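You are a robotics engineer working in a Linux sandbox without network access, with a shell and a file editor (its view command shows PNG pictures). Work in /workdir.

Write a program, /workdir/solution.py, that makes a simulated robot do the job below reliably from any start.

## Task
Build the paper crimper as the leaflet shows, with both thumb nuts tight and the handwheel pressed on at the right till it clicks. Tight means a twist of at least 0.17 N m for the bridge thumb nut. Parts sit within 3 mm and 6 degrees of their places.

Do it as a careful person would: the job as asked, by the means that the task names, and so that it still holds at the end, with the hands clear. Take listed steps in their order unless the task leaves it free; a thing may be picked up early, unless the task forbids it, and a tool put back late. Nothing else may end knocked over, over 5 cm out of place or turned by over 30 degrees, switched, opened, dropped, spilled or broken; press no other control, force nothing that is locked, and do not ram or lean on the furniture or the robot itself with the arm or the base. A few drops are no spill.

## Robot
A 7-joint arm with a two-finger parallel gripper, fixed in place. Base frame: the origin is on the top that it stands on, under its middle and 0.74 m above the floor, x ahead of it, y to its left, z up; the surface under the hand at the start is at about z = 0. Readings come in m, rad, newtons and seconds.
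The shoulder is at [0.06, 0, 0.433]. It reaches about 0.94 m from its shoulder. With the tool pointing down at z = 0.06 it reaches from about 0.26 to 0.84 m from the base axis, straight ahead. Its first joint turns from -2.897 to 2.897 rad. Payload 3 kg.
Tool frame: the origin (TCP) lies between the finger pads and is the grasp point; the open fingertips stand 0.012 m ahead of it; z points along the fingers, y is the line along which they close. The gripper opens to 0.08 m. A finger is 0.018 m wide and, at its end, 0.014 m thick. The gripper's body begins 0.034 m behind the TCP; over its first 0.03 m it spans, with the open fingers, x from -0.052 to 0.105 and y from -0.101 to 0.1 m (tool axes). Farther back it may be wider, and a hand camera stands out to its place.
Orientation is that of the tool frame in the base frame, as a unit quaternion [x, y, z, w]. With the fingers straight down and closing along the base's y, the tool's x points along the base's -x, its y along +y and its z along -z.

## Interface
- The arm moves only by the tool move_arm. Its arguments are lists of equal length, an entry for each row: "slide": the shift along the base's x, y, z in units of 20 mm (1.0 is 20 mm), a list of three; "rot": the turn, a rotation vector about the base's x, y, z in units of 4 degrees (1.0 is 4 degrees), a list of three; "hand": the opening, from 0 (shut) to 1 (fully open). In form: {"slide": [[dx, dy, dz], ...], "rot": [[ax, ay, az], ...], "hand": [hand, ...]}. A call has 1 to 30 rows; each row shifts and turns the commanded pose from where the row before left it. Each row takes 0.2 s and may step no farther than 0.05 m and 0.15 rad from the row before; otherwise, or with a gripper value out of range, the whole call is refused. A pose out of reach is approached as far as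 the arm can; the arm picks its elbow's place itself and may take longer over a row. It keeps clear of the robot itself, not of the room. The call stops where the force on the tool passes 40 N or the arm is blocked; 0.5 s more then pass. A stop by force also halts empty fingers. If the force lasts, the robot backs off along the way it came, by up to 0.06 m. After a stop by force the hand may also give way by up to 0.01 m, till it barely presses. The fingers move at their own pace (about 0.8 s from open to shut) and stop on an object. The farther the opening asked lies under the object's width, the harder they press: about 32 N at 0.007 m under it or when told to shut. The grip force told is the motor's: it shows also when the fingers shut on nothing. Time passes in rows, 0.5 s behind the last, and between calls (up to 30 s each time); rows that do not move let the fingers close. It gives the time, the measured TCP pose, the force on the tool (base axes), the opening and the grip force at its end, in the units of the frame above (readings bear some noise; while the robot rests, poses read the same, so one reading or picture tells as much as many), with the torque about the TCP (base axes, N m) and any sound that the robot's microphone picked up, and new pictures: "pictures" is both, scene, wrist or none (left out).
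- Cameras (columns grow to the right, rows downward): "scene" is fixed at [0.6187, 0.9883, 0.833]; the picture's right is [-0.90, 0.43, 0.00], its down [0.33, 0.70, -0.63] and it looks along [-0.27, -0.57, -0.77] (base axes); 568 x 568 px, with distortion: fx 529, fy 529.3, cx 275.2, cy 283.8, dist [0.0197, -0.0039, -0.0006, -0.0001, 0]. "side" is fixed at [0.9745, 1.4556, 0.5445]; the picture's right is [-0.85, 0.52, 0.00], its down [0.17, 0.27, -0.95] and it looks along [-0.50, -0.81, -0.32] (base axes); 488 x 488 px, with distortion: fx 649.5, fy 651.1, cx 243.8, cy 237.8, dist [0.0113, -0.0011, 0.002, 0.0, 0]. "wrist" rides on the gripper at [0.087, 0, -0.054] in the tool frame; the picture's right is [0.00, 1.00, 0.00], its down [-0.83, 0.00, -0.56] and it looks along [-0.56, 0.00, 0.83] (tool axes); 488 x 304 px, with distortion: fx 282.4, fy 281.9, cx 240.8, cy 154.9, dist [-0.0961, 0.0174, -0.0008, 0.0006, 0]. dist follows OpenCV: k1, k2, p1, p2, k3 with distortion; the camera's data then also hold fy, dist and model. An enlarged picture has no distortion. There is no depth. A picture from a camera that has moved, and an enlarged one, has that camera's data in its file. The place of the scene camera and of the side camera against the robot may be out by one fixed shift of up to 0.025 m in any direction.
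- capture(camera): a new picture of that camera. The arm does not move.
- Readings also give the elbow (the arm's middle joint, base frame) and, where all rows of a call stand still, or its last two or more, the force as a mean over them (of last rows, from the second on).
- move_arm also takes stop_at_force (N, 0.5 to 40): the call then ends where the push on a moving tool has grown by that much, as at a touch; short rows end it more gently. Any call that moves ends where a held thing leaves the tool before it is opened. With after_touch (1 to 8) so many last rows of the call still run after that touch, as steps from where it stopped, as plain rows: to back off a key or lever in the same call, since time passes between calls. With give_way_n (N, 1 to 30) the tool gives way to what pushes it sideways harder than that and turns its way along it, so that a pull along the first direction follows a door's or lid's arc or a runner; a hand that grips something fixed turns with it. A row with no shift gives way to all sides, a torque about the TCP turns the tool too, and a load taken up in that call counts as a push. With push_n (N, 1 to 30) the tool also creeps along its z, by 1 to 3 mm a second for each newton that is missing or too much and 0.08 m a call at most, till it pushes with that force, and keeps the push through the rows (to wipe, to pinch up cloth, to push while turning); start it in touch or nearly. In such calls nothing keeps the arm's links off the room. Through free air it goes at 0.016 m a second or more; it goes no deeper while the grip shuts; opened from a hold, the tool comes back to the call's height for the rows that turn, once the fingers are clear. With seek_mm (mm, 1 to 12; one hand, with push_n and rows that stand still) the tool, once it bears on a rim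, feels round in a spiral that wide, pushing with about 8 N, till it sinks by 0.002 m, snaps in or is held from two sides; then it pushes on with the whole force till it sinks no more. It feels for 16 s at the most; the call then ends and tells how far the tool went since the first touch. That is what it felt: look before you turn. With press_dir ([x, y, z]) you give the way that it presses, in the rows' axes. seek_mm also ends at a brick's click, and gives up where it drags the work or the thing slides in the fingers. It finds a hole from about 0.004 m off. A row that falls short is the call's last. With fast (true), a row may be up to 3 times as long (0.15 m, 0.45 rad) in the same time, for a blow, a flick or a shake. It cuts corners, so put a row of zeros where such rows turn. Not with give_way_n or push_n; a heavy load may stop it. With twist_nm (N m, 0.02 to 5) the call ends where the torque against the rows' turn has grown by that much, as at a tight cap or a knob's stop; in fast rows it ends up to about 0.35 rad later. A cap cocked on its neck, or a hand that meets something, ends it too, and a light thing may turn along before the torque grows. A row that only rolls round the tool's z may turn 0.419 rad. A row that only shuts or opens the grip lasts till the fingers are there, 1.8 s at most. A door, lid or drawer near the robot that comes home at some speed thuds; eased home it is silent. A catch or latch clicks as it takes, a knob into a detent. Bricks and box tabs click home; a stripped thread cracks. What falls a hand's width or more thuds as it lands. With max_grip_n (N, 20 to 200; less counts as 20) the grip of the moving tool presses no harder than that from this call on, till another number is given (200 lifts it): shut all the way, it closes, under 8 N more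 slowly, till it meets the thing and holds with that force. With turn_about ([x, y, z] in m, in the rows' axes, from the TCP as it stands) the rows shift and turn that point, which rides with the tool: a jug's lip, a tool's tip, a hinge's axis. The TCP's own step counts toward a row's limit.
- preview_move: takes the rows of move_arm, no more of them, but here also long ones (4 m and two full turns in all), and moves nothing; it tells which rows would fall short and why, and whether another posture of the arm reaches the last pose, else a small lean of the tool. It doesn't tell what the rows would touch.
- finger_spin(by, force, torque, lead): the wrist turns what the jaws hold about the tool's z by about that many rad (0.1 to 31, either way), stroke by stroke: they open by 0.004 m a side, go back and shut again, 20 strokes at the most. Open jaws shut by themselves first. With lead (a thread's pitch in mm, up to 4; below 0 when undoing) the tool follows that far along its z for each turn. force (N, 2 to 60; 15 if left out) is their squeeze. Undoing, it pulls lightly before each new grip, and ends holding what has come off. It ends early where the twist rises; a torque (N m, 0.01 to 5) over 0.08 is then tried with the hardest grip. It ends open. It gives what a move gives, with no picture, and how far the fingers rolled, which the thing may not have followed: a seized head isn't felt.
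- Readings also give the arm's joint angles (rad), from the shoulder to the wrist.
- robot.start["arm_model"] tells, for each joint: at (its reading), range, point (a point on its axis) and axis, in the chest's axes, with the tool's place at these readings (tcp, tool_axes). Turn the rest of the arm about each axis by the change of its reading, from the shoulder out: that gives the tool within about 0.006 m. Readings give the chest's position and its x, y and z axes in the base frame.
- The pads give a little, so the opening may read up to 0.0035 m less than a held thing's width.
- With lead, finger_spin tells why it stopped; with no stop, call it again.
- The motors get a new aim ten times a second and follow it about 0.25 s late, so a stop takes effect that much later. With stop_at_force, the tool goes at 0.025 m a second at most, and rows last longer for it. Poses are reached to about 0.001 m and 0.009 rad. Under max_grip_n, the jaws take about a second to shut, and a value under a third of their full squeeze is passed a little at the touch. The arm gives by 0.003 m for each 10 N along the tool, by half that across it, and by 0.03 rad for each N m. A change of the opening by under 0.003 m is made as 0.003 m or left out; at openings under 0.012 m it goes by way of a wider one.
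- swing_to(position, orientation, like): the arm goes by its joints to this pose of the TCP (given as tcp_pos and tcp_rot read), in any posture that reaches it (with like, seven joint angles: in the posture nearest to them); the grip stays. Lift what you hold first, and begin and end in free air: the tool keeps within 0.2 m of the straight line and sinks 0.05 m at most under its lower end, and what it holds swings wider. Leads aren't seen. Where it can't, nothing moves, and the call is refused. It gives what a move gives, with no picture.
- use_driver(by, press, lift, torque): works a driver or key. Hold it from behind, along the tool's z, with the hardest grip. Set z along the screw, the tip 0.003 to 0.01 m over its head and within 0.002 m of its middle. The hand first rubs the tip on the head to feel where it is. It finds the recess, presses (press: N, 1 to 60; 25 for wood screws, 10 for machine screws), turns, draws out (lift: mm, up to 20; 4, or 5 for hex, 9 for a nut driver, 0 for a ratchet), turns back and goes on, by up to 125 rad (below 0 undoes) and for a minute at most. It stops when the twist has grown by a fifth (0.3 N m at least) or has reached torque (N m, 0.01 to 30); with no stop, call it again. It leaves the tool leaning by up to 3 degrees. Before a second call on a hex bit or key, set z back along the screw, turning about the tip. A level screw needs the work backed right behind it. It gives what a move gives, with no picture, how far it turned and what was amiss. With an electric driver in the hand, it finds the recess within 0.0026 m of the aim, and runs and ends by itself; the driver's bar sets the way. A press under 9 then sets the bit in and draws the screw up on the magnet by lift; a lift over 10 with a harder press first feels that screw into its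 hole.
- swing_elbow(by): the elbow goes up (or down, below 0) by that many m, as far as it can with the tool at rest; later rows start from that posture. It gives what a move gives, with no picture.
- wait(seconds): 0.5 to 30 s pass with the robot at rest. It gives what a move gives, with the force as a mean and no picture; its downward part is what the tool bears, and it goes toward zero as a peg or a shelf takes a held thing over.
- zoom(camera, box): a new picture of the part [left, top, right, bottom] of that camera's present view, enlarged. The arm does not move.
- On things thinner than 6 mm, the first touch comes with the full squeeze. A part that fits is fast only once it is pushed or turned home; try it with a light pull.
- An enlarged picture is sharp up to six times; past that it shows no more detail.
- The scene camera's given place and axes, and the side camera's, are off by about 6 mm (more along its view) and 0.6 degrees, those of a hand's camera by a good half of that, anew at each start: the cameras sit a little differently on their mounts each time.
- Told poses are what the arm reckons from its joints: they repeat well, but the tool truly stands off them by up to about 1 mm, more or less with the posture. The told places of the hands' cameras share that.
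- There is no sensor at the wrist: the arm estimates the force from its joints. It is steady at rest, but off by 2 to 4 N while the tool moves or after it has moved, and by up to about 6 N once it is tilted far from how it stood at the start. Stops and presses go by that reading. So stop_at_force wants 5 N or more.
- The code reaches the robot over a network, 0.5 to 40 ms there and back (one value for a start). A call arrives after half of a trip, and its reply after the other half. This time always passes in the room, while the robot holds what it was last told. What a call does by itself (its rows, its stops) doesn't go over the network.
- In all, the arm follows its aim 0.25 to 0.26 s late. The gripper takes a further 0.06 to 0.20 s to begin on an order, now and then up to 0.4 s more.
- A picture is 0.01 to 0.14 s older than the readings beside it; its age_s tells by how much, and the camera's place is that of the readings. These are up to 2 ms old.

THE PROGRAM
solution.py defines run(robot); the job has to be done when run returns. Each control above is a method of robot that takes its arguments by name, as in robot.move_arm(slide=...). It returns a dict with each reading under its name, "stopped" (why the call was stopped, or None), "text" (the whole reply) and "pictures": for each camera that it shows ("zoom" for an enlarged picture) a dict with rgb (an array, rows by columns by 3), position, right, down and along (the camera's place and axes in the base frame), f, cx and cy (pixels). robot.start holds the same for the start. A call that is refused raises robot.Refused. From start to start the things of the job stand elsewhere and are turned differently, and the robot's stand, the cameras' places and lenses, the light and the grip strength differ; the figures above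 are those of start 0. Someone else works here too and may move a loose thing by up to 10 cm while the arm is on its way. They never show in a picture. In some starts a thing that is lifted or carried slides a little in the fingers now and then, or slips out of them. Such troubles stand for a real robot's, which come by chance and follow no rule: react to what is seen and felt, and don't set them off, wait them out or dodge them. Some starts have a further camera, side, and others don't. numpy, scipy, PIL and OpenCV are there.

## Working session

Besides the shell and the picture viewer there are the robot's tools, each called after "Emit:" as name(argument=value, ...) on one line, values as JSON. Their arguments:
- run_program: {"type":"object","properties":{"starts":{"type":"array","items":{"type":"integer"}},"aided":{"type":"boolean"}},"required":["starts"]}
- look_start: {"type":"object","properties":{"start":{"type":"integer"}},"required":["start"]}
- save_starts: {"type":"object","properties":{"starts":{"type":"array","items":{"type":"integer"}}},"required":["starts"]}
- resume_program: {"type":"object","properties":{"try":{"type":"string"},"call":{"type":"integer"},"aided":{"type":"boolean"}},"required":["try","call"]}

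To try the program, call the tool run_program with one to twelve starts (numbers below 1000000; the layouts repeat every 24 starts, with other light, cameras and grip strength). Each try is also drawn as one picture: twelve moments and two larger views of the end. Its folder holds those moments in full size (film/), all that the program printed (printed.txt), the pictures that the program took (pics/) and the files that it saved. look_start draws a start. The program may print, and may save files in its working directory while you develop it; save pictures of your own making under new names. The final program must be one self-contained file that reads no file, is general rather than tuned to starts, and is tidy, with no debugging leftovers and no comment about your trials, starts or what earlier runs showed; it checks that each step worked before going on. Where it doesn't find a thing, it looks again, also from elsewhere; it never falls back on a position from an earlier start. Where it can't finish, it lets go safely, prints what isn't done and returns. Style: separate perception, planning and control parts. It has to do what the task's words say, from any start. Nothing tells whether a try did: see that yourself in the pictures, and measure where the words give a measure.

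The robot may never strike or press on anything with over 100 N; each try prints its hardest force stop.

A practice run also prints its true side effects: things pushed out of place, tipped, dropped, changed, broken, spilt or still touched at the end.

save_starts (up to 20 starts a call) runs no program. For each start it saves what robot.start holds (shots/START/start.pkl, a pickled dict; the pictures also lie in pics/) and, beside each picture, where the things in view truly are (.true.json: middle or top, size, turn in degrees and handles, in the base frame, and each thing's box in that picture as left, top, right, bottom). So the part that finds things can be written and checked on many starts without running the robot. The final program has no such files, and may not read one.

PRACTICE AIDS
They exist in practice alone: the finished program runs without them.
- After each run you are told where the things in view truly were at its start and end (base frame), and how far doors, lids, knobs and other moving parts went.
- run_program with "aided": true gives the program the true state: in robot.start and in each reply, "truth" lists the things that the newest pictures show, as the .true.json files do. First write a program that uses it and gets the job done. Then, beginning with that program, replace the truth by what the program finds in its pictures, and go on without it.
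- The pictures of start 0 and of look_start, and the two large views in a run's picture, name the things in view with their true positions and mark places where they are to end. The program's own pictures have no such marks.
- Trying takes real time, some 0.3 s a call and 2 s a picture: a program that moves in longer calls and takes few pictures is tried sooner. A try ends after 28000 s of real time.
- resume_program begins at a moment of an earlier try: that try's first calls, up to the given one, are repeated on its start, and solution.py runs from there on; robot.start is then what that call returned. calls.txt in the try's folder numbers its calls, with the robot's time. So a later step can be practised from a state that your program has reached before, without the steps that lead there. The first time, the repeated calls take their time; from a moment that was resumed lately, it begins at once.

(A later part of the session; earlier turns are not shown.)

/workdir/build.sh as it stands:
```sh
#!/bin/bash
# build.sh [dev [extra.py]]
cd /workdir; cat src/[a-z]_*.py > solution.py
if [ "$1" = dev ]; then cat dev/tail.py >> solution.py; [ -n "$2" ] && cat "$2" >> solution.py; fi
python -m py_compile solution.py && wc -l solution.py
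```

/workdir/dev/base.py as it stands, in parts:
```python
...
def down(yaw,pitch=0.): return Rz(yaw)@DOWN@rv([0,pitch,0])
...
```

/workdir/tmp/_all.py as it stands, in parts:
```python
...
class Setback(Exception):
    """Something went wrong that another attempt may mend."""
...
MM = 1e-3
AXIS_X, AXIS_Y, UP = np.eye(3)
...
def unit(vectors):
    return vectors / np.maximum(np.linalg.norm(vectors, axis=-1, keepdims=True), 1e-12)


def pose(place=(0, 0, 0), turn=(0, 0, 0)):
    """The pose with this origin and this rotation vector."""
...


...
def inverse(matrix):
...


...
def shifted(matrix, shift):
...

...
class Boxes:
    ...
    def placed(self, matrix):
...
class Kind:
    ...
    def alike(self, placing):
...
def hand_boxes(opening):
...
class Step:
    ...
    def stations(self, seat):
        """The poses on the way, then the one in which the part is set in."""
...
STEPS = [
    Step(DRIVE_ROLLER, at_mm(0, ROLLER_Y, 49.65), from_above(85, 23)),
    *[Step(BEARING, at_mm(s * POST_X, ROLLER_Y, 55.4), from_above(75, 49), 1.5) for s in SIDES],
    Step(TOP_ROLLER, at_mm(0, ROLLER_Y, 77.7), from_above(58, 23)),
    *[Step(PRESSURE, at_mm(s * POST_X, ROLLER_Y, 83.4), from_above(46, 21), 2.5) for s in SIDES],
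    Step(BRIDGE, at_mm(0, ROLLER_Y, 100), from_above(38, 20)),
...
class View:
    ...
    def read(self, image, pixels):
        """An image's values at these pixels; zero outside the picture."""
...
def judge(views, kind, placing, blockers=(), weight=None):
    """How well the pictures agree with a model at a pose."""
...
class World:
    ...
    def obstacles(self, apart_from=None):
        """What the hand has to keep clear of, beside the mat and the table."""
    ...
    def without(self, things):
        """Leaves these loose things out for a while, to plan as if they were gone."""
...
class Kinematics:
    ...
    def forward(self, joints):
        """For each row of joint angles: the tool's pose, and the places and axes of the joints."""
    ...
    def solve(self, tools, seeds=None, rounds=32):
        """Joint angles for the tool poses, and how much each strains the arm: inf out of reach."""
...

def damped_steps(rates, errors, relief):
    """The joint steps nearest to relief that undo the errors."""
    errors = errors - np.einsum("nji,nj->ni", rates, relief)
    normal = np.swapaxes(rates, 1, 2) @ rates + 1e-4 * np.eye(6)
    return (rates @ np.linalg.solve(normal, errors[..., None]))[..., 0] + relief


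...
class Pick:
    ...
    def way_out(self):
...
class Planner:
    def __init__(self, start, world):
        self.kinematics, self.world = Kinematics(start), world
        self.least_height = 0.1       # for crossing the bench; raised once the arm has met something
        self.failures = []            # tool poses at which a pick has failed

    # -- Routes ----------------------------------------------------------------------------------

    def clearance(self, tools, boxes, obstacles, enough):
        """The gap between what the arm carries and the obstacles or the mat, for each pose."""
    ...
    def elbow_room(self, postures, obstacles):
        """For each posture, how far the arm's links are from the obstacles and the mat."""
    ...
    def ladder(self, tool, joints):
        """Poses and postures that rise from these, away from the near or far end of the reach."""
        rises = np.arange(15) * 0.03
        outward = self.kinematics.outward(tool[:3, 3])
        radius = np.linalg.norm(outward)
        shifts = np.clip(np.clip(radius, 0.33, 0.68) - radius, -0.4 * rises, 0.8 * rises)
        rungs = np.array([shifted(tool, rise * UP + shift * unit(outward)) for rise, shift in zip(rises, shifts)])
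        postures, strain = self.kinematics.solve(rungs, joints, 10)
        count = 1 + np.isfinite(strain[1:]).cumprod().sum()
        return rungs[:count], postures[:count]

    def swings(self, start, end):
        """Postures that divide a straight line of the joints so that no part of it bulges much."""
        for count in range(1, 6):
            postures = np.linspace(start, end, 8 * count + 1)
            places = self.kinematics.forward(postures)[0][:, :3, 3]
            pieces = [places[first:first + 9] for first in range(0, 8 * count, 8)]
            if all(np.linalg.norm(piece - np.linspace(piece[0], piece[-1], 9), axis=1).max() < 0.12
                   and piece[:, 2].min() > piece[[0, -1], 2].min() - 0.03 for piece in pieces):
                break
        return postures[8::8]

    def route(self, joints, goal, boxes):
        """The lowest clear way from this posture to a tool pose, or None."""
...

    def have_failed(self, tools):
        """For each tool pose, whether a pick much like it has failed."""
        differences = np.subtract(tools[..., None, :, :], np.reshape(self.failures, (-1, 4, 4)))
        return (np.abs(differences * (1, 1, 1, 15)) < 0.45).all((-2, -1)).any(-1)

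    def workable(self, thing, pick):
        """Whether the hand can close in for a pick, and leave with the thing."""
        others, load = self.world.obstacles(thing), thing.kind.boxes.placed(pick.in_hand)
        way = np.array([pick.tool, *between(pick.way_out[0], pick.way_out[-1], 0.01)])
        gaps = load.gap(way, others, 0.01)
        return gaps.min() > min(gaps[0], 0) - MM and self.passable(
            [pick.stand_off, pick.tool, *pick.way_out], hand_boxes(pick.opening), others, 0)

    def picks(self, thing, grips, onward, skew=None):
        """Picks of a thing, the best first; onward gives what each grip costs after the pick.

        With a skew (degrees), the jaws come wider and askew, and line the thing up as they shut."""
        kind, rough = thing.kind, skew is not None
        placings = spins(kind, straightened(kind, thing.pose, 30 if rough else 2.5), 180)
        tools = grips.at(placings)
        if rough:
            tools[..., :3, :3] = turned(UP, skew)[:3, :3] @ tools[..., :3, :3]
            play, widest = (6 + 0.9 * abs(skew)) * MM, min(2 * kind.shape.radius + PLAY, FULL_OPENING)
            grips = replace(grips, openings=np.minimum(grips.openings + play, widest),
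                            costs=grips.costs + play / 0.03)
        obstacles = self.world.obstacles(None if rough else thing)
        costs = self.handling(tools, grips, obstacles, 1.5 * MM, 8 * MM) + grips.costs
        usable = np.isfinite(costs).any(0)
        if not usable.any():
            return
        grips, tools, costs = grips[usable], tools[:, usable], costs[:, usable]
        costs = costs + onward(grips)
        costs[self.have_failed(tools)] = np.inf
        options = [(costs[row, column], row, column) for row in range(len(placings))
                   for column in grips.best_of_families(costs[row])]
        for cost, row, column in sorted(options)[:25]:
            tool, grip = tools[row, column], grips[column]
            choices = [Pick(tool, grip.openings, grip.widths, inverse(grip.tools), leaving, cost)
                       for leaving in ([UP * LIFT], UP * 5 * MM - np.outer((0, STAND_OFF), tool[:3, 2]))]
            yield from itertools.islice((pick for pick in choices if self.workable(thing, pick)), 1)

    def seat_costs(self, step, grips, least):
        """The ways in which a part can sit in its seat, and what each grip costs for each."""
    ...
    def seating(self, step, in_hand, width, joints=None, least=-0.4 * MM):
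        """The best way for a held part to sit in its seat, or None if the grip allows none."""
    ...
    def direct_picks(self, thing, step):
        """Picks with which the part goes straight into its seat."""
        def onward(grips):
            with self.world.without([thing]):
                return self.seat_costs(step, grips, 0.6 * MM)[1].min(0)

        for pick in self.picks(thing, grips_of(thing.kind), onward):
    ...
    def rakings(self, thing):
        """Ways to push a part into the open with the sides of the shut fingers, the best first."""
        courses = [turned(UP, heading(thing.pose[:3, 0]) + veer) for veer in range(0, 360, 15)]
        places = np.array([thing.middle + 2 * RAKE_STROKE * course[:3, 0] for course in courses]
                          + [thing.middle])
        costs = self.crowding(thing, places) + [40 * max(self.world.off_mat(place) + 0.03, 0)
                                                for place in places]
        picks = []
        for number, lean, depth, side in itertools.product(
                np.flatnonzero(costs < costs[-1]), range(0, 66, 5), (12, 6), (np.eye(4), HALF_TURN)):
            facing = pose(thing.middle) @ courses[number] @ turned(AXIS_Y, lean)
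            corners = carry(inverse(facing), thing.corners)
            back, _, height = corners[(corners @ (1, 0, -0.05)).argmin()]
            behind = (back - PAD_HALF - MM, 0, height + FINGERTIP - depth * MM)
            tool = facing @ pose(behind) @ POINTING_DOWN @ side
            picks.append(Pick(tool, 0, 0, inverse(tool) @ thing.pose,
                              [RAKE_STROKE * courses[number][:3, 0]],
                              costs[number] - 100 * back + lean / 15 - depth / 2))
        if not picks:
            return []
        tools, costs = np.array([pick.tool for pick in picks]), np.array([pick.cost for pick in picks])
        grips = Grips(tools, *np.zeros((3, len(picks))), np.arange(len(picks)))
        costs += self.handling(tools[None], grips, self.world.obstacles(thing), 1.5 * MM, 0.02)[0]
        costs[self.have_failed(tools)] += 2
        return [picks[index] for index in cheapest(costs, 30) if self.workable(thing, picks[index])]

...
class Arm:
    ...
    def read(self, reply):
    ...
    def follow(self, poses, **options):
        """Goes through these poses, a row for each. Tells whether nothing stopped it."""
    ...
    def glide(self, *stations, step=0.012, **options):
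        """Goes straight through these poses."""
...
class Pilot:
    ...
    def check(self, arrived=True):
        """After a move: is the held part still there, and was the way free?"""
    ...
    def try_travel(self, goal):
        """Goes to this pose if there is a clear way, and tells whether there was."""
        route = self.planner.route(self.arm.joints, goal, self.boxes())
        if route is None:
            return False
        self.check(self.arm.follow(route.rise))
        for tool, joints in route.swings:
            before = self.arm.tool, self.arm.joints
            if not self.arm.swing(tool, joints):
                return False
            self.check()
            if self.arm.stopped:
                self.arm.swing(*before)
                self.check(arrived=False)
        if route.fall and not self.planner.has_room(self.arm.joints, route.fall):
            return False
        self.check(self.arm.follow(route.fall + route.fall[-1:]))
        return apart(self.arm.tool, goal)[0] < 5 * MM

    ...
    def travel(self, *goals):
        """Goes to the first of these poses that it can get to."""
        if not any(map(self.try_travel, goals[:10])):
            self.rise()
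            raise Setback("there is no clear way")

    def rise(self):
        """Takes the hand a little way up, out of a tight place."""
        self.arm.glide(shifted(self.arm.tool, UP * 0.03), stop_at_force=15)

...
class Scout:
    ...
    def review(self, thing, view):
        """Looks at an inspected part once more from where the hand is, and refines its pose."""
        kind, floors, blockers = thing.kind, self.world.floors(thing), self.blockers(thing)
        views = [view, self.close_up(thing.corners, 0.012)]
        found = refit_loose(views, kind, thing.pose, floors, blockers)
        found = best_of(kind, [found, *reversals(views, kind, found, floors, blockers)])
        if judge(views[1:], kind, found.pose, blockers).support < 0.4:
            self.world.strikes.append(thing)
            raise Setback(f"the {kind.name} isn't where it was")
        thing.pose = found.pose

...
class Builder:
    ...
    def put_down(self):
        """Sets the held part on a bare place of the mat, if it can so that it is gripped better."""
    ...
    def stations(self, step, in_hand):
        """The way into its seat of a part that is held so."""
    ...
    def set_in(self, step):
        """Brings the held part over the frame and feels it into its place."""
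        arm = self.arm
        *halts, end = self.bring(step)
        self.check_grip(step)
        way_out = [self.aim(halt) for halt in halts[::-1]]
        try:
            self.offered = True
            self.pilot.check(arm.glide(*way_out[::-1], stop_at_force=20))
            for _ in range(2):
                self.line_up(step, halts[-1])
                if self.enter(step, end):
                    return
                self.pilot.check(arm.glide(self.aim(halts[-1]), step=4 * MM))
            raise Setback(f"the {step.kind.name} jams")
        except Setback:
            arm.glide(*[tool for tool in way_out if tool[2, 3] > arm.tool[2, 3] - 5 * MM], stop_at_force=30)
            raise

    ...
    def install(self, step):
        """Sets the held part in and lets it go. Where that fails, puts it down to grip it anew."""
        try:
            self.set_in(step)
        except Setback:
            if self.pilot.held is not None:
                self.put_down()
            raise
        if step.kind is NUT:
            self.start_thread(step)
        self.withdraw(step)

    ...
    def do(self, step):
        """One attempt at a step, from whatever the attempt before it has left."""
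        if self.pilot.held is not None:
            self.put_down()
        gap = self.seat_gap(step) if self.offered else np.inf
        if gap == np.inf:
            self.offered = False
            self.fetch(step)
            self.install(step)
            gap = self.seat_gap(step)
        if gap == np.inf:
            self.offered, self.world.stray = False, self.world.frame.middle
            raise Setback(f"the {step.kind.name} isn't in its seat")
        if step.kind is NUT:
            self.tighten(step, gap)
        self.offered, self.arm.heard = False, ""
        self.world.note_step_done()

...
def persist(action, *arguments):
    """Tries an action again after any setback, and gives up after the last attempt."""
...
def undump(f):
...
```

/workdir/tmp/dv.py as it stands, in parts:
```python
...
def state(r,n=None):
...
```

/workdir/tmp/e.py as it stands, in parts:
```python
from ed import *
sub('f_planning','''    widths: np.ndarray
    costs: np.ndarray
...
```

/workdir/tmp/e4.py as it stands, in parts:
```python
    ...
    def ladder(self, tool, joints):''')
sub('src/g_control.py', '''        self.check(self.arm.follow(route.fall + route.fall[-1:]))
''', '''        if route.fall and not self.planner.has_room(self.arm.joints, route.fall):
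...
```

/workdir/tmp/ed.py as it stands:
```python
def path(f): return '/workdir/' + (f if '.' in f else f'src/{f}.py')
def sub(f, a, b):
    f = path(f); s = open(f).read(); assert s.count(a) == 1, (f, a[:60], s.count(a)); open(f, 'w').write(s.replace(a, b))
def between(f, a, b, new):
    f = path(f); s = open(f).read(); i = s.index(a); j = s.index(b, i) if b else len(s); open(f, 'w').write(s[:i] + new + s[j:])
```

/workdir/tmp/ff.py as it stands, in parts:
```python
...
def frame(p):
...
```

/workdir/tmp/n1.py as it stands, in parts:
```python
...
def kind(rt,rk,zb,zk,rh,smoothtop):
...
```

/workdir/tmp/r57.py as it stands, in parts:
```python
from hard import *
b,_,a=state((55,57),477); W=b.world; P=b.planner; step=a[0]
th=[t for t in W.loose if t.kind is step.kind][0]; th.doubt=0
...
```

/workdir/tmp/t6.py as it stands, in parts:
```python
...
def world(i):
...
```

```bash
cd /workdir; cat src/a_geometry.py; sed -n 1,50p src/b_models.py; sed -n 129,140p src/b_models.py
```

```text
"""Builds the paper crimper as its leaflet shows.

The program has six parts: geometry, models of the things, perception (model edges fitted to
pictures), planning (reach, clearance, grips and routes), control of the arm, and the job itself.
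Poses are 4 x 4 matrices in metres; the models are written in millimetres.
"""
import itertools
from contextlib import contextmanager, suppress
from dataclasses import dataclass, field, replace
from functools import cache, cached_property
from typing import NamedTuple

import cv2
import numpy as np
from scipy.linalg import block_diag, eigvalsh
from scipy.spatial import ConvexHull
from scipy.spatial.transform import Rotation


class Setback(Exception):
    """Something went wrong that another attempt may mend."""


# ================================================================================================
# Geometry
# ================================================================================================

MM = 1e-3
AXIS_X, AXIS_Y, UP = np.eye(3)
SIDES = (1, -1)


def unit(vectors):
    return vectors / np.maximum(np.linalg.norm(vectors, axis=-1, keepdims=True), 1e-12)


def pose(place=(0, 0, 0), turn=(0, 0, 0)):
    """The pose with this origin and this rotation vector."""
    matrix = np.eye(4)
    matrix[:3, :3] = cv2.Rodrigues(np.array(turn, float))[0]
    matrix[:3, 3] = place
    return matrix


def at_mm(x=0, y=0, z=0):
    return pose(np.array([x, y, z]) * MM)


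def turned(axis, degrees):
    return pose(turn=np.asarray(axis) * np.radians(degrees))


def from_axes(place, x, y, z):
    matrix = pose(place)
    left, _, right = np.linalg.svd(np.column_stack([x, y, z]))
    matrix[:3, :3] = left @ right
    return matrix


def inverse(matrix):
    return np.linalg.inv(matrix)


def carry(matrix, points):
    return points @ matrix[:3, :3].T + matrix[:3, 3]


def shifted(matrix, shift):
    return pose(shift) @ matrix


def difference(start, end):
    """Shift and rotation vector, in the outer axes, from one pose (or many) to another."""
    rotation = end[..., :3, :3] @ np.swapaxes(start[..., :3, :3], -1, -2)
    shift = end[..., :3, 3] - start[..., :3, 3]
    return np.concatenate([shift, Rotation.from_matrix(rotation).as_rotvec()], axis=-1)


def nudged(matrix, change):
    """The pose after a shift and a turn about its own origin, as difference gives them."""
    result = pose(turn=change[3:]) @ matrix
    result[:3, 3] = matrix[:3, 3] + change[:3]
    return result


def apart(first, second):
    """Distance in m and angle in degrees between two poses."""
    change = difference(first, second)
    return np.linalg.norm(change[:3]), np.degrees(np.linalg.norm(change[3:]))


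def between(start, end, step, turn_step=0.12):
    """Poses along the straight way, without its start, no farther apart than the steps."""
    change = difference(start, end)
    count = max(np.linalg.norm(change[:3]) / step, np.linalg.norm(change[3:]) / turn_step, 1)
    count = int(np.ceil(count - 1e-6))
    return [nudged(start, change * k / count) for k in range(1, count + 1)]


def heading(vector):
    return np.degrees(np.arctan2(vector[1], vector[0]))


def grid(*ranges):
    return np.stack(np.meshgrid(*ranges, indexing="ij"), axis=-1).reshape(-1, len(ranges))


def spread(half, step):
    """Values from -half to half, a step apart, with zero among them."""
    count = int(half / step + 1e-6)
    return np.arange(-count, count + 1) * step


def ramp(values, low, high):
    return np.clip((values - low) / (high - low), 0, 1)


@dataclass
class Boxes:
    """Oriented boxes: what clearances are reckoned with."""
    poses: np.ndarray
    halves: np.ndarray

    @staticmethod
    def of(*spans):
        """Boxes from (x0, x1, y0, y1, z0, z1) in mm."""
        spans = np.array(spans, float).reshape(-1, 3, 2) * MM
        return Boxes(np.array([pose(span.mean(1)) for span in spans]), np.ptp(spans, axis=2) / 2)

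    def __add__(self, other):
        return Boxes(np.concatenate([self.poses, other.poses]),
                     np.concatenate([self.halves, other.halves]))

    def placed(self, matrix):
        return Boxes(matrix @ self.poses, self.halves)

    def grown(self, margin):
        return Boxes(self.poses, self.halves + margin)

    def lowest(self, carriers):
        """The height of the lowest corner, for each pose of what carries the boxes."""
        rows = (carriers[:, None] @ self.poses)[..., 2, :]
        return (rows[..., 3] - (np.abs(rows[..., :3]) * self.halves).sum(-1)).min(1)

    def distances(self, points):
        """How far each point is from each box."""
        axes = self.poses[:, :3, :3]
        local = np.tensordot(points, axes, (-1, 1)) - np.einsum("oi,oij->oj", self.poses[:, :3, 3], axes)
        return np.linalg.norm(np.maximum(np.abs(local) - self.halves, 0), axis=-1)

    def gap(self, carriers, others, enough):
        """The clearance from other boxes, up to enough, for each pose of what carries these."""
        poses = carriers[:, None] @ self.poses
        rough = others.distances(poses[..., :3, 3]) - np.linalg.norm(self.halves, axis=1)[:, None]
        carrier, mine, theirs = np.nonzero(rough < enough)
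        relative = inverse(others.poses)[theirs] @ poses[carrier, mine]
        gaps = np.full(len(carriers), enough)
        np.minimum.at(gaps, carrier, separation(relative, others.halves[theirs], self.halves[mine]))
        return gaps


def separation(relative, first, second):
    """The widest gap between pairs of boxes along their fifteen separating axes."""
    rotation, offset = relative[:, :3, :3], relative[:, :3, 3]
    size = np.abs(rotation)
    faces = np.abs(offset) - first - np.einsum("nij,nj->ni", size, second)
    backs = (np.abs(np.einsum("ni,nij->nj", offset, rotation)) - second
             - np.einsum("ni,nij->nj", first, size))
    a, b = [1, 2, 0], [2, 0, 1]
    edges = (np.abs(offset[:, b, None] * rotation[:, a] - offset[:, a, None] * rotation[:, b])
             - first[:, a, None] * size[:, b] - first[:, b, None] * size[:, a]
             - second[:, None, a] * size[:, :, b] - second[:, None, b] * size[:, :, a])
    edges = np.where(size < 0.999, edges / np.sqrt(np.maximum(1 - size ** 2, 1e-6)), -1)
    return np.column_stack([faces, backs, edges.reshape(-1, 9)]).max(1, initial=-1)


# ================================================================================================
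# Models: the things as unions of convex solids, each given by its corners in mm
# ================================================================================================

def stack(*levels):
    """A solid through level rectangles (z, x0, x1, y0, y1)."""
    return np.array([(x, y, z) for z, x0, x1, y0, y1 in levels
                     for x in (x0, x1) for y in (y0, y1)], float)


def cuboid(x0, x1, y0, y1, z0, z1):
    return stack((z0, x0, x1, y0, y1), (z1, x0, x1, y0, y1))


def prism_x(x0, x1, outline):
    return np.array([(x, y, z) for x in (x0, x1) for y, z in outline], float)


def prism_y(y0, y1, outline):
    return np.array([(x, y, z) for y in (y0, y1) for x, z in outline], float)


def lathe(profile, at=(0, 0, 0), along_x=False, count=24):
    """A solid of revolution through (height, radius) pairs."""
    angles = np.arange(count) * 2 * np.pi / count
    circle = np.column_stack([np.cos(angles), np.sin(angles)]) * 2 / (1 + np.cos(np.pi / count))
    corners = np.concatenate([np.column_stack([radius * circle, np.full(count, height)])
                              for height, radius in profile])
    return np.roll(corners, int(along_x), axis=1) + at


def rounded(half_x, half_y, radius, z):
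    """A level rectangle with round corners."""
    angles = np.radians(np.arange(0, 91, 22.5))
    corner = np.column_stack([half_x - radius * (1 - np.cos(angles)),
                              half_y - radius * (1 - np.sin(angles)), np.full(len(angles), z)])
    return np.concatenate([corner * (sx, sy, 1) for sx in SIDES for sy in SIDES])


def cushion(half_x, half_y, z0, z1, radius):
    """A slab with all its edges rounded."""
    angles = np.radians(np.arange(0, 91, 22.5))
    insets = zip(radius * (1 - np.cos(angles)), radius * (1 - np.sin(angles)))
    return np.concatenate([rounded(half_x - inset, half_y - inset, radius - inset + 0.01, z)
                           for inset, drop in insets for z in (z0 + drop, z1 - drop)])


class Body:
    """A union of convex solids that can hide points from a camera."""

        return index[~self.hides(self.points[index], eye)]


@dataclass(eq=False)
class Kind:
    """A sort of thing: how it looks, lies and is gripped."""
    name: str
    colour: str
    shape: Shape
    boxes: Boxes
    rests: list                                   # its own directions that can point up
    twins: list = field(default_factory=list)     # turns that leave it looking the same
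```

```bash
cd /workdir/tmp; cat > e2.py <<'EOF'
from ed import *
sub('h_scout', "if judge(views[1:], kind, found.pose, blockers).support < 0.4:", "if judge(views[1:], kind, found.pose, blockers).quality < 0.35:")
between('g_control', '''        if not any(map(self.try_travel, goals[:10])):''', '''    def rise(self)''', '''        for _ in range(2):
            if any(map(self.try_travel, goals[:10])):
                return
            self.rise()
        raise Setback("there is no clear way")

''')
sub('g_control', "self.check(self.arm.follow(route.rise))", "self.check(self.arm.glide(*route.rise, step=0.045))")
sub('g_control', "self.check(self.arm.follow(route.fall + route.fall[-1:]))", "self.check(self.arm.glide(*route.fall, *route.fall[-1:], step=0.045))")
between('f_planning', '''        shifts = np.clip(np.clip(radius, 0.33''', '''    def swings(self''', '''        for slope in (0.8, 2.5):
            shifts = np.clip(np.clip(radius, 0.33, 0.68) - radius, -slope / 2 * rises, slope * rises)
            rungs = np.array([shifted(tool, rise * UP + shift * unit(outward))
                              for rise, shift in zip(rises, shifts)])
            postures, strain = self.kinematics.solve(rungs, joints, 10)
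            count = 1 + np.isfinite(strain[1:]).cumprod().sum()
            if count > 2:
                break
        return rungs[:count], postures[:count]

''')
between('f_planning', '''    def have_failed(self, tools):''', '''    def workable(''', '')
sub('f_planning', '''def damped_steps(''', '''def likenesses(tools, others):
    """For each tool pose, how many of the others are much like it."""
    differences = tools[..., None, :, :] - np.reshape(others, (-1, 4, 4))
    return (np.abs(differences * (1, 1, 1, 15)) < 0.45).all((-2, -1)).sum(-1)


def damped_steps(''')
sub('f_planning', "costs[self.have_failed(tools)] = np.inf", "costs[likenesses(tools, self.failures) > 0] = np.inf")
sub('f_planning', "costs[self.have_failed(tools)] += 2", "costs += 2 * likenesses(tools, self.failures)")
sub('f_planning', '''        self.failures = []            # tool poses at which a pick has failed
''', '''        self.failures = []            # tool poses at which a pick has failed
        self.bad_grips = []           # grips with which the present part didn't get into its seat
''')
sub('f_planning', '''                return self.seat_costs(step, grips, 0.6 * MM)[1].min(0)
''', '''                costs = self.seat_costs(step, grips, 0.6 * MM)[1].min(0)
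            return costs + likenesses(grips.tools, self.bad_grips) ** 2 / 2
''')
sub('i_job', '''            if self.pilot.held is not None:
                self.put_down()
            raise
''', '''            if self.pilot.held is not None:
                self.planner.bad_grips += map(inverse, step.kind.alike(self.pilot.held.pose))
                self.put_down()
            raise
''')
sub('i_job', '''        self.offered, self.arm.heard = False, ""
''', '''        self.offered, self.arm.heard, self.planner.bad_grips = False, "", []
''')
EOF
python e2.py; sed -i 's/^b,_,a=state((55,57),477); W=b.world; P=b.planner;/b,_,a=state((55,57),477); W=b.world; P=b.planner; P.bad_grips=[];/' r57.py; python r57.py | head -12
cat > ../dev/go.py <<'EOF'
import glob
def DEV(robot):
    best = None
    for f in glob.glob(f'/workdir/runs/{FROM}/state_*.pkl'):
        if int(f.split('_')[-1][:-4]) in AT: b, name, a = undump(f); best = b
    b = best; b.arm.read(robot.start); b.planner.bad_grips = []
    for step in STEPS[b.world.done:]: persist(b.do, step)
    persist(b.finish); print('done')
EOF
(echo "FROM='055_start57'; AT=[410]"; cat ../dev/go.py) > ../dev/x.py; cd ..; ./build.sh dev dev/x.py
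```

```text
yaw30 p10 r0 at[ 221. -567.   33.] -> yaw13 p10 r0 at[ 228. -195.  141.] route False q [ 0.06  0.15 -0.74  2.97  0.81  0.3  -0.15] elbow [0.06] c 2.9
   ladder clear [11. 17. 47. 50. 50. 50. 50. 50. 50. 50. 50. 50. 50. 50. 50.] elb [ 60. 122. 114.  76.  47.  30.  19.  14.  10.   8.   8.   8.   9.  11.
  13.]
yaw30 p-10 r0 at[ 240. -600.   34.] -> yaw-167 p-10 r-0 at[ 228. -196.  142.] route False q [ 0.1   0.15 -0.78  2.97  0.82  0.3  -3.29] elbow [0.06] c 3.1
   ladder clear [11. 17. 47. 50. 50. 50. 50. 50. 50. 50. 50. 50. 50. 50. 50.] elb [ 60. 122. 113.  75.  46.  30.  20.  15.  12.  10.  10.  10.  11.  13.
  16.]
yaw-150 p-10 r0 at[ 221. -567.   34.] -> yaw-167 p-10 r-0 at[ 228. -196.  142.] route False q [ 0.1   0.15 -0.78  2.97  0.82  0.3  -3.29] elbow [0.06] c 3.4
   ladder clear [11. 17. 47. 50. 50. 50. 50. 50. 50. 50. 50. 50. 50. 50. 50.] elb [ 60. 122. 113.  75.  46.  30.  20.  15.  12.  10.  10.  10.  11.  13.
  16.]
yaw-150 p10 r0 at[ 240. -600.   33.] -> yaw13 p10 r0 at[ 228. -195.  141.] route False q [ 0.06  0.15 -0.74  2.97  0.81  0.3  -0.15] elbow [0.06] c 3.4
   ladder clear [11. 17. 47. 50. 50. 50. 50. 50. 50. 50. 50. 50. 50. 50. 50.] elb [ 60. 122. 114.  76.  47.  30.  19.  14.  10.   8.   8.   8.   9.  11.
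  13.]
2839 solution.py
```

```bash
cd /workdir/tmp; cat > r57b.py <<'EOF'
from hard import *
def dbg(self,joints,goal,boxes):
    goal_joints, strain = self.kinematics.solve(goal[None]); obstacles = self.world.obstacles()
    start = self.kinematics.forward(joints[None])[0][0]
    ladders = self.ladder(start, joints), self.ladder(goal, goal_joints[0])
    at_ends = self.clearance(np.array([start, goal]), boxes, obstacles, 0.03) - 2 * MM
    print(np.round(ladders[1][1][:6],2), at_ends)
    for room, height in itertools.product((0.005,), np.arange(0.1, 0.5, 0.06)):
        (rise, up), (fall, down) = ([part[:np.searchsorted(ladder[0][:, 2, 3], height) + 1] for part in ladder] for ladder in ladders)
        across = np.linspace(up[-1], down[-1], int(np.abs(up[-1] - down[-1]).max() / 0.04) + 2)
        segs=[across, up, (up[1:] + up[:-1]) / 2, down, (down[1:] + down[:-1]) / 2]
        print(round(height,2),[(round(self.clearance(self.kinematics.forward(s)[0],boxes,obstacles,.03).min()*1e3),round(self.elbow_room(s,obstacles).min()*1e3)) for s in segs if len(s)])
b,_,a=state((55,57),477); W=b.world; P=b.planner; step=a[0]; P.bad_grips=[]
th=[t for t in W.loose if t.kind is step.kind][0]; th.doubt=0
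for p in itertools.islice(P.direct_picks(th,step),1):
  with W.without([th]):
    q=P.kinematics.solve(p.way_out[-1][None])[0][0]
    seat=P.seating(step,p.in_hand,p.width,q)
    way=[W.frame.pose@s@inverse(p.in_hand) for s in step.stations(seat)]
    boxes=hand_boxes(p.width)+th.kind.boxes.placed(p.in_hand)
    dbg(P,q,way[0],boxes)
EOF
python r57b.py
```

```text
[[ 0.06  0.15 -0.74  2.97  0.81  0.3  -0.15]
 [-0.03  0.11 -0.78  2.81  0.41  0.44  0.14]
 [-0.1  -0.06 -0.8   2.84  0.08  0.51  0.38]
 [-0.15 -0.21 -0.8   2.84 -0.13  0.62  0.53]
 [-0.16 -0.34 -0.8   2.82 -0.25  0.74  0.63]
 [-0.17 -0.46 -0.79  2.8  -0.31  0.87  0.69]] [0.023 0.009]
0.1 [(0, 60), (25, 180), (30, 189), (11, 60)]
0.16 [(17, 122), (25, 180), (30, 189), (11, 60), (4, 91)]
0.22 [(30, 76), (25, 180), (30, 189), (11, 60), (4, 91)]
0.28 [(30, 29), (25, 180), (30, 189), (11, 30), (4, 37)]
0.34 [(30, 3), (25, 180), (30, 189), (11, 14), (4, 17)]
0.4 [(30, -10), (25, 180), (30, 189), (11, 8), (4, 9)]
0.46 [(30, -15), (25, 180), (30, 188), (11, 8), (4, 8)]
```

```bash
cd /workdir/tmp; sed -i 's/for slope in (0.8, 2.5):/for slope in (0.8, 1.2, 1.7, 2.5):/' ../src/f_planning.py; python r57b.py; python r57.py | grep route
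```

```text
[[ 0.06  0.15 -0.74  2.97  0.81  0.3  -0.15]
 [-0.06  0.01 -0.79  2.93  0.25  0.38  0.25]
 [-0.1  -0.06 -0.8   2.84  0.08  0.51  0.38]
 [-0.15 -0.21 -0.8   2.84 -0.13  0.62  0.53]
 [-0.16 -0.34 -0.8   2.82 -0.25  0.74  0.63]
 [-0.17 -0.46 -0.79  2.8  -0.31  0.87  0.69]] [0.023 0.009]
0.1 [(0, 60), (25, 180), (30, 189), (11, 60)]
0.16 [(17, 85), (25, 180), (30, 189), (11, 60), (14, 72)]
0.22 [(30, 76), (25, 180), (30, 189), (11, 60), (14, 72)]
0.28 [(30, 29), (25, 180), (30, 189), (11, 30), (14, 37)]
0.34 [(30, 3), (25, 180), (30, 189), (11, 14), (14, 17)]
0.4 [(30, -10), (25, 180), (30, 189), (11, 8), (14, 9)]
0.46 [(30, -15), (25, 180), (30, 188), (11, 8), (14, 8)]
yaw30 p10 r0 at[ 221. -567.   33.] -> yaw13 p10 r0 at[ 228. -195.  141.] route True q [ 0.06  0.15 -0.74  2.97  0.81  0.3  -0.15] elbow [0.06] c 2.9
yaw30 p-10 r0 at[ 240. -600.   34.] -> yaw-167 p-10 r-0 at[ 228. -196.  142.] route True q [ 0.1   0.15 -0.78  2.97  0.82  0.3  -3.29] elbow [0.06] c 3.1
yaw-150 p-10 r0 at[ 221. -567.   34.] -> yaw-167 p-10 r-0 at[ 228. -196.  142.] route True q [ 0.1   0.15 -0.78  2.97  0.82  0.3  -3.29] elbow [0.06] c 3.4
yaw-150 p10 r0 at[ 240. -600.   33.] -> yaw13 p10 r0 at[ 228. -195.  141.] route True q [ 0.06  0.15 -0.74  2.97  0.81  0.3  -0.15] elbow [0.06] c 3.4
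yaw30 p0 r0 at[ 225. -575.   33.] -> yaw13 p0 r0 at[ 230. -204.  140.] route True q [-0.42  0.17 -0.14  2.97  1.17  0.03 -0.39] elbow [0.058] c 3.5
yaw-150 p0 r0 at[ 235. -592.   33.] -> yaw13 p0 r0 at[ 230. -204.  140.] route True q [-0.42  0.17 -0.14  2.97  1.17  0.03 -0.39] elbow [0.058] c 3.9
```

```bash
cd /workdir; ./build.sh dev dev/x.py
```

```text
2839 solution.py
```

Emit:
resume_program(try="055_start57", call=410)

```text
start 57: the program ran to its end; ended at 1195 s after 61 calls; force stops 0; side effects: none; picture: runs/056_start57/film.png
truly, at the start (base frame, m): paper crimper frame middle [0.242, -0.256, 0.064], turned -167.0 degrees; silver drive roller middle [0.17, -0.028, 0.024], turned -11.0 degrees; gold top roller middle [0.174, -0.476, 0.024], turned 1.0 degrees; white bearing block middle [0.442, -0.376, 0.02], turned -149.0 degrees; black pressure block middle [0.301, -0.577, 0.014], turned 119.0 degrees; white bearing block middle [0.187, -0.139, 0.02], turned -128.0 degrees; black pressure block middle [0.359, 0.112, 0.014], turned 81.0 degrees; silver bridge middle [0.364, -0.454, 0.017], turned 91.0 degrees; black feed plate middle [0.403, -0.194, 0.019], turned 37.0 degrees; bridge thumb nut middle [0.292, -0.532, 0.012], turned -155.0 degrees; bridge thumb nut middle [0.301, 0.028, 0.012], turned -140.0 degrees; black handwheel middle [0.359, 0.022, 0.034], turned -91.0 degrees; blue project board middle [0.282, -0.255, 0.011], turned 91.0 degrees; paper crimper leaflet middle [-0.035, -0.367, 0.133], turned 94.0 degrees
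truly, at the end (base frame, m): paper crimper frame middle [0.242, -0.256, 0.064], turned -167.0 degrees; silver drive roller middle [0.239, -0.275, 0.056], turned -77.0 degrees; gold top roller middle [0.247, -0.274, 0.084], turned 103.0 degrees; white bearing block middle [0.296, -0.262, 0.076], turned -167.0 degrees; black pressure block middle [0.296, -0.262, 0.098], turned -167.0 degrees; white bearing block middle [0.197, -0.285, 0.076], turned -167.0 degrees; black pressure block middle [0.197, -0.285, 0.098], turned 13.0 degrees; silver bridge middle [0.247, -0.274, 0.11], turned -167.0 degrees; black feed plate middle [0.234, -0.224, 0.063], turned -167.0 degrees; bridge thumb nut middle [0.291, -0.243, 0.119], turned -22.0 degrees; bridge thumb nut middle [0.201, -0.303, 0.119], turned 94.0 degrees; black handwheel middle [0.171, -0.29, 0.056], turned 103.0 degrees; paper crimper leaflet middle [-0.035, -0.367, 0.133], turned 94.0 degrees
done
calls 61 sim 1195.1 cpu 31 wall 126
```

```bash
cd /workdir; cp -r src bak/src8; ls runs | tail -4; ./dt 56 57 150 | tail -22; awk 'length > 100 {c[FILENAME]++} END {for (f in c) print f, c[f]}' src/*.py; python -m pyflakes --version 2>&1 | head -1; cat dev/drop.py
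```

```text
055_start43
055_start45
055_start57
056_start57
  #24 [6] held plate q0.80 (s0.78 c0.94 v0.52 e145) d-0.0 0.8 -0.1 -0.0 0.1 0.1
  #26 [7] held plate q0.85 (s0.82 c0.97 v0.51 e138) d-0.0 -0.5 -0.0 -0.1 0.0 -0.0
  #27 [8] frame frame q0.77 (s0.85 c0.68 v0.32 e258) d-0.1 -0.0 -0.1 0.0 0.0 -0.0
#28 t1134 enter 
  #32 [9] seated plate q0.84 (s0.79 c0.89 v1.00 e284) d0.4 0.2 0.0 -1.0 0.0 0.1
#32 t1141 do ===== 10 handwheel
  #37 [10] loose handwheel q0.69 (s0.53 c0.92 v1.00 e86) d1.3 0.3 1.2 -0.2 -2.7 -0.7 at [359.7  22.1  33.8] up[ 0. -0.  1.]
  #37 [11] loose handwheel q0.17 (s0.22 c0.45 v1.00 e60) d0.1 -0.3 -1.0 -1.0 -4.9 116.3 at [354.8  13.9  18. ] up[-1. -0.  0.]
  #37 [12] loose handwheel q0.18 (s0.25 c0.43 v1.00 e55) d-1.3 -0.6 3.8 -4.4 0.8 -62.9 at [352.8  14.3  21. ] up[ 1.  0. -0.]
  #37 [13] loose handwheel q0.57 (s0.47 c0.80 v1.00 e76) d0.1 -0.1 -0.0 -0.1 -0.0 -0.2 at [359.7  30.   33.8] up[0. 0. 1.]
  #37 ID1 handwheel q0.69 up[ 0. -0.  1.] hd90 
  #41 [14] loose handwheel q0.71 (s0.57 c0.92 v1.00 e208) d0.1 -0.0 -0.1 -0.0 -0.0 0.1 at [359.8  22.1  33.7] up[ 0. -0.  1.]
  #41 [15] loose handwheel q0.63 (s0.53 c0.86 v1.00 e178) d0.0 -0.1 0.1 -0.0 0.0 -0.1 at [359.7  30.   33.9] up[-0.  0.  1.]
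#41 t1158 take handwheel p20 r-0 w50 [0. 0.] c3.2
  #51 [16] frame frame q0.26 (s0.85 c0.11 v0.51 e178) d0.4 -0.4 0.1 0.0 0.3 0.3
  #52 [17] held handwheel q0.53 (s0.53 c1.00 v0.67 e65) d0.0 0.2 -0.1 -0.1 0.3 0.3
  #55 [18] frame frame q0.05 (s0.16 c0.13 v0.05 e2) d0.4 -0.0 -0.0 0.0 0.0 0.1
#56 t1184 enter 
  #57 move_arm {'stop_at_force': 14} z0.056 f[-2.3, 1.9, -5.7] w0.0494  None heard: snap
#60 t1192 finish 
done
calls 61 sim 1195.1 cpu 31 wall 126
src/e_world.py 2
src/h_scout.py 8
src/g_control.py 2
src/i_job.py 3
src/f_planning.py 22
src/b_models.py 8
src/d_search.py 12
src/c_vision.py 2
src/a_geometry.py 1
python3.13: No module named pyflakes
import random
def DEV(robot):
    rnd = random.Random(int(abs(robot.start['tcp_pos'][0]) * 1e4) + SEED)
    left = {k: 1 for k in PART_KINDS if rnd.random() < CHANCE}
    _swing = Arm.swing; B = [None]
    _init = Builder.__init__
    def init(s, r): _init(s, r); B[0] = s
    Builder.__init__ = init
    def swing(arm, tool, joints):
        p = B[0].pilot
        if p.held is not None and left.get(p.held.kind):
            left[p.held.kind] -= 1
            share = rnd.choice([0, 0.15, 0.3, 0.5, 0.7])
            q = arm.joints + (joints - arm.joints) * share; K = B[0].planner.kinematics
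            if share: _swing(arm, K.forward(q[None])[0][0], q)
            nxt = K.forward((q + (joints - q) * 0.2)[None])[0][0]
            d = unit(nxt[:3, 3] - arm.tool[:3, 3]) * rnd.choice([0.002, 0.01, 0.02])
            print(f"DROP {p.held.kind.name} at {np.round(arm.tool[:3, 3], 3)} share {share} v{np.linalg.norm(d) * 5:.2f}")
            arm.asked = min(p.width + 0.012, 0.08); arm.move(np.tile([*d, 0, 0, 0], (3, 1))); arm.grip(0)
            arm.stopped = 'left the tool'
            return True
        return _swing(arm, tool, joints)
    Arm.swing = swing
    _run(robot)
SEED, CHANCE = 1, 0.6
```

```bash
cd /workdir; awk 'length > 100 {print FILENAME":"FNR": "$0}' src/*.py | sed 's/^src\///'
```

```text
a_geometry.py:148:         local = np.tensordot(points, axes, (-1, 1)) - np.einsum("oi,oij->oj", self.poses[:, :3, 3], axes)
b_models.py:161:             spins = [difference(twin, reference)[3:] @ twin[:3, :3] @ self.spindle for twin in twins]
b_models.py:170:         return np.degrees(np.arccos(np.clip(max(twin[2, 2] for twin in self.alike(placing)), -1, 1)))
b_models.py:174:         distance = np.linalg.norm(carry(first, self.shape.middle) - carry(second, self.shape.middle))
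b_models.py:226:     profiles = [[(-41.8, 13.7), (41.8, 13.7)], [(-62, 4.4), (-61.4, 4.95), (-41.8, 4.95)], *right_end]
b_models.py:242:     solids = [cuboid(-5, 5, -9.9, 9.9, 0, 16)] + [cuboid(5 * s, 8 * s, -14, 14, 0, 16) for s in SIDES]
b_models.py:318: LEAFLET = Kind("leaflet", "bright", Shape([prism_x(-210, 210, [(-96, 0), (58, 265), (97, 0)])], spacing=9),
b_models.py:341:               + Boxes.of((-28, 28, -6, 6, -6, 6)).placed(at_mm(56, 0, -83.5) @ turned(AXIS_Y, -25.6))
b_models.py:342:               + Boxes.of((-14, 14, -14, 14, -14, 14)).placed(at_mm(94, 0, -66) @ turned(AXIS_Y, -34)))
c_vision.py:141:             cv2.fillConvexPoly(mask, cv2.convexHull(np.rint(pixels * 16).astype(np.int32)), 1, shift=4)
c_vision.py:145:         """The edge points of a shape that can be seen: places, pixels and normals in the picture."""
d_search.py:66:     if up[2] / max(np.linalg.norm(up), 1e-9) > np.cos(np.radians(degrees)) and np.linalg.norm(up) < 1.1:
d_search.py:123:             candidates.append((scores[best[column], column], shifted(placings[best[column]], group[column])))
d_search.py:139:     scores = sum(sweep(view.shrunk(2.2 * view.pixel_size(middle) / step), kind, placings, shifts, blockers)
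d_search.py:162:     free = refit(views, kind, placings, grid(steps, steps, steps), stiffness((9, 9, 4), (6, 6, 15)), blockers)
d_search.py:169:     return max(resting + [free] * (not sunk), key=lambda found: found.quality - 0.07 * (found is free))
d_search.py:176:     return [refit_loose(views, kind, guess, floors, blockers)] if kind in (DRIVE_ROLLER, WHEEL) else []
d_search.py:227:     still = fit([view], kind, placings[0], stiffness((0.15, 0.6, 0.3), (0.5, 0.5, 0.5), axes), blockers)
d_search.py:232:     return max([(still, 0), (sagged, 0.06), (pushed, 0.2)], key=lambda pair: pair[0].quality - pair[1])[0]
d_search.py:269:         doubt = inverse(found.weight + np.eye(6)) + lever @ np.diag(np.repeat(wobble, 3) ** 2) @ lever.T
d_search.py:285:         sightings = [(view, 0, found) for (view, _), found in zip(shots, fits) if found.support > enough]
d_search.py:288:         correction, (placing,) = calibrate(sightings, [(frame, stiffness((20, 20, 1), (0.2, 0.2, 5)))],
d_search.py:292:             found = refit_frame(view, FRAME, expected, stiffness((4, 4, 4), (1, 1, 1)), blockers, 2 * MM)
e_world.py:43:         return self.enlarged("wrist", *np.clip([(pixels - margins).min(0), (pixels + margins).max(0)],
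e_world.py:152:         if self.frame.kind.boxes.placed(self.frame.pose).distances(thing.middle * (1, 1, 0.01)).min() < 0.01:
f_planning.py:19:         self.points, self.axes = carry(chest, np.array(model["point"])), unit(np.array(model["axis"]))
f_planning.py:32:             link[:, :3, :3] = link[:, :3, :3] @ Rotation.from_rotvec(np.outer(angles, axis)).as_matrix()
f_planning.py:53:         joints = np.zeros((len(tools), 7)) + ([0, 0.5, 0, 1.9, 0, 0.8, 0] if seeds is None else seeds)
f_planning.py:64:             rates = np.concatenate([np.cross(axes, reached[:, None, :3, 3] - points), axes], 2) * scale
f_planning.py:115:         return Grips(*[np.array([value]) for value in (inverse(in_hand), width, width + PLAY, 0, 0)])
f_planning.py:130:     return face[kind.shape.within(face + closing * (kind.widths[axis] / 2 - 0.6) * MM).any(1)], girth
f_planning.py:143:         for closing, pitch in itertools.product(np.outer(SIDES, np.eye(3)[axis]), range(0, 360, 10)):
f_planning.py:192:         if abs(turn[2]) < 0.01 and (np.diff([kind.depth(up) + centre @ up for up in ups]) > 0).all():
f_planning.py:228:         self.least_height = 0.1       # for crossing the bench; raised once the arm has met something
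f_planning.py:255:             shifts = np.clip(np.clip(radius, 0.33, 0.68) - radius, -slope / 2 * rises, slope * rises)
f_planning.py:287:             (rise, up), (fall, down) = ([part[:np.searchsorted(ladder[0][:, 2, 3], height) + 1] for part in ladder]
f_planning.py:290:             postures = np.vstack([across, up, (up[1:] + up[:-1]) / 2, down, (down[1:] + down[:-1]) / 2])
f_planning.py:296:                     and self.elbow_room(postures, obstacles).min() > min(elbow_room, ARM_ROOM + room)):
f_planning.py:303:         """Tool poses in which the arm hides little of the mat from a fixed camera, the best first."""
f_planning.py:305:                           for bearing in range(-120, 121, 15) for radius in (0.42, 0.55) for height in (0.36, 0.48)])
f_planning.py:308:         bulk = np.concatenate([self.kinematics.skeleton(postures), hands, tools[:, None, :3, 3]], axis=1)
f_planning.py:311:         costs = strain + 20 * (misses < 0.11).mean(1) + 0.3 * np.abs(postures - joints)[:, :4].max(1)
f_planning.py:329:             costs[index] += 5 * (1 - unhidden(filling, (tools[index] @ mount)[:3, 3], blockers).mean())
f_planning.py:386:             play, widest = (6 + 0.9 * abs(skew)) * MM, min(2 * kind.shape.radius + PLAY, FULL_OPENING)
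f_planning.py:402:                        for leaving in ([UP * LIFT], UP * 5 * MM - np.outer((0, STAND_OFF), tool[:3, 2]))]
f_planning.py:537:                 np.flatnonzero(costs < costs[-1]), range(0, 66, 5), (12, 6), (np.eye(4), HALF_TURN)):
f_planning.py:548:         tools, costs = np.array([pick.tool for pick in picks]), np.array([pick.cost for pick in picks])
g_control.py:40:         return "fall short" not in self.robot.preview_move(**self.rows(self.steps_through(poses)))["text"]
g_control.py:120:             self.planner.least_height = min(max(self.planner.least_height, self.arm.tool[2, 3]) + 0.06, 0.35)
h_scout.py:9:         self.pilot, self.arm, self.world, self.planner = pilot, pilot.arm, pilot.world, pilot.planner
h_scout.py:29:         return self.planner.viewpoints(self.arm.joints, self.pilot.boxes(), self.eyes.mount, thing, distance)
h_scout.py:51:         if not any(world.read_frame(self.eyes.whole("wrist"), spots_around(world.frame.middle, 0.13, FRAME), 3 * MM)
h_scout.py:64:         if not self.world.read_frame(view, spots_on(self.world.mat, 0.12, search_step(FRAME)), doubt):
h_scout.py:81:         found = refit_frame(view, frame.kind, frame.pose, prior, self.blockers(frame), 3 * MM + frame.doubt)
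h_scout.py:105:             chosen.append(max(choices, key=lambda tool: min(apart(tool, other)[1] for other in chosen)))
h_scout.py:130:         correction, _ = calibrate(sightings, things, stiffness((20, 20, 20), (0.7, 0.7, 0.7)), (1e-4, 1e-4))
h_scout.py:161:                     world.read_parts(view, kind, spots_around(place, 0.1, kind), MAT_TOP + FRAME_FLOOR)
i_job.py:97:         return view is None or was_doubtful or self.move_away(thing, view, self.planner.staging_picks)
i_job.py:195:             arm.glide(*[tool for tool in way_out if tool[2, 3] > arm.tool[2, 3] - 5 * MM], stop_at_force=30)
i_job.py:209:         there = difference(arm.tool, goal)[:3] @ inward < leeway and apart(arm.tool, goal)[0] < 9 * MM
```

```bash
cd /workdir; ./build.sh; cat > tmp/unused.py <<'EOF'
import ast,re,collections
src=open('/workdir/solution.py').read(); t=ast.parse(src)
words=collections.Counter(re.findall(r'[A-Za-z_]\w*', re.sub(r'"""[\s\S]*?"""|#.*','',src)))
names=set()
for n in ast.walk(t):
    if isinstance(n,(ast.FunctionDef,ast.ClassDef)): names.add(n.name)
    if isinstance(n,ast.Attribute) and isinstance(n.ctx,ast.Store): names.add(n.attr)
    if isinstance(n,(ast.Import,ast.ImportFrom)): names|={a.asname or a.name for a in n.names}
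for n in t.body:
    if isinstance(n,ast.Assign): names|={x.id for x in ast.walk(n.targets[0]) if isinstance(x,ast.Name)}
print('unused:',[n for n in names if words[n]<2])
for f in ast.walk(t):
    if isinstance(f,ast.FunctionDef):
        st={x.id for x in ast.walk(f) if isinstance(x,ast.Name) and isinstance(x.ctx,ast.Store)}|{a.arg for a in f.args.args}
        ld={x.id for x in ast.walk(f) if isinstance(x,ast.Name) and isinstance(x.ctx,ast.Load)}
        u=st-ld-{'_','self'}
        if u: print(f.name,u)
EOF
python tmp/unused.py
```

```text
2727 solution.py
unused: ['run', '__getitem__', '__len__', '__add__']
```

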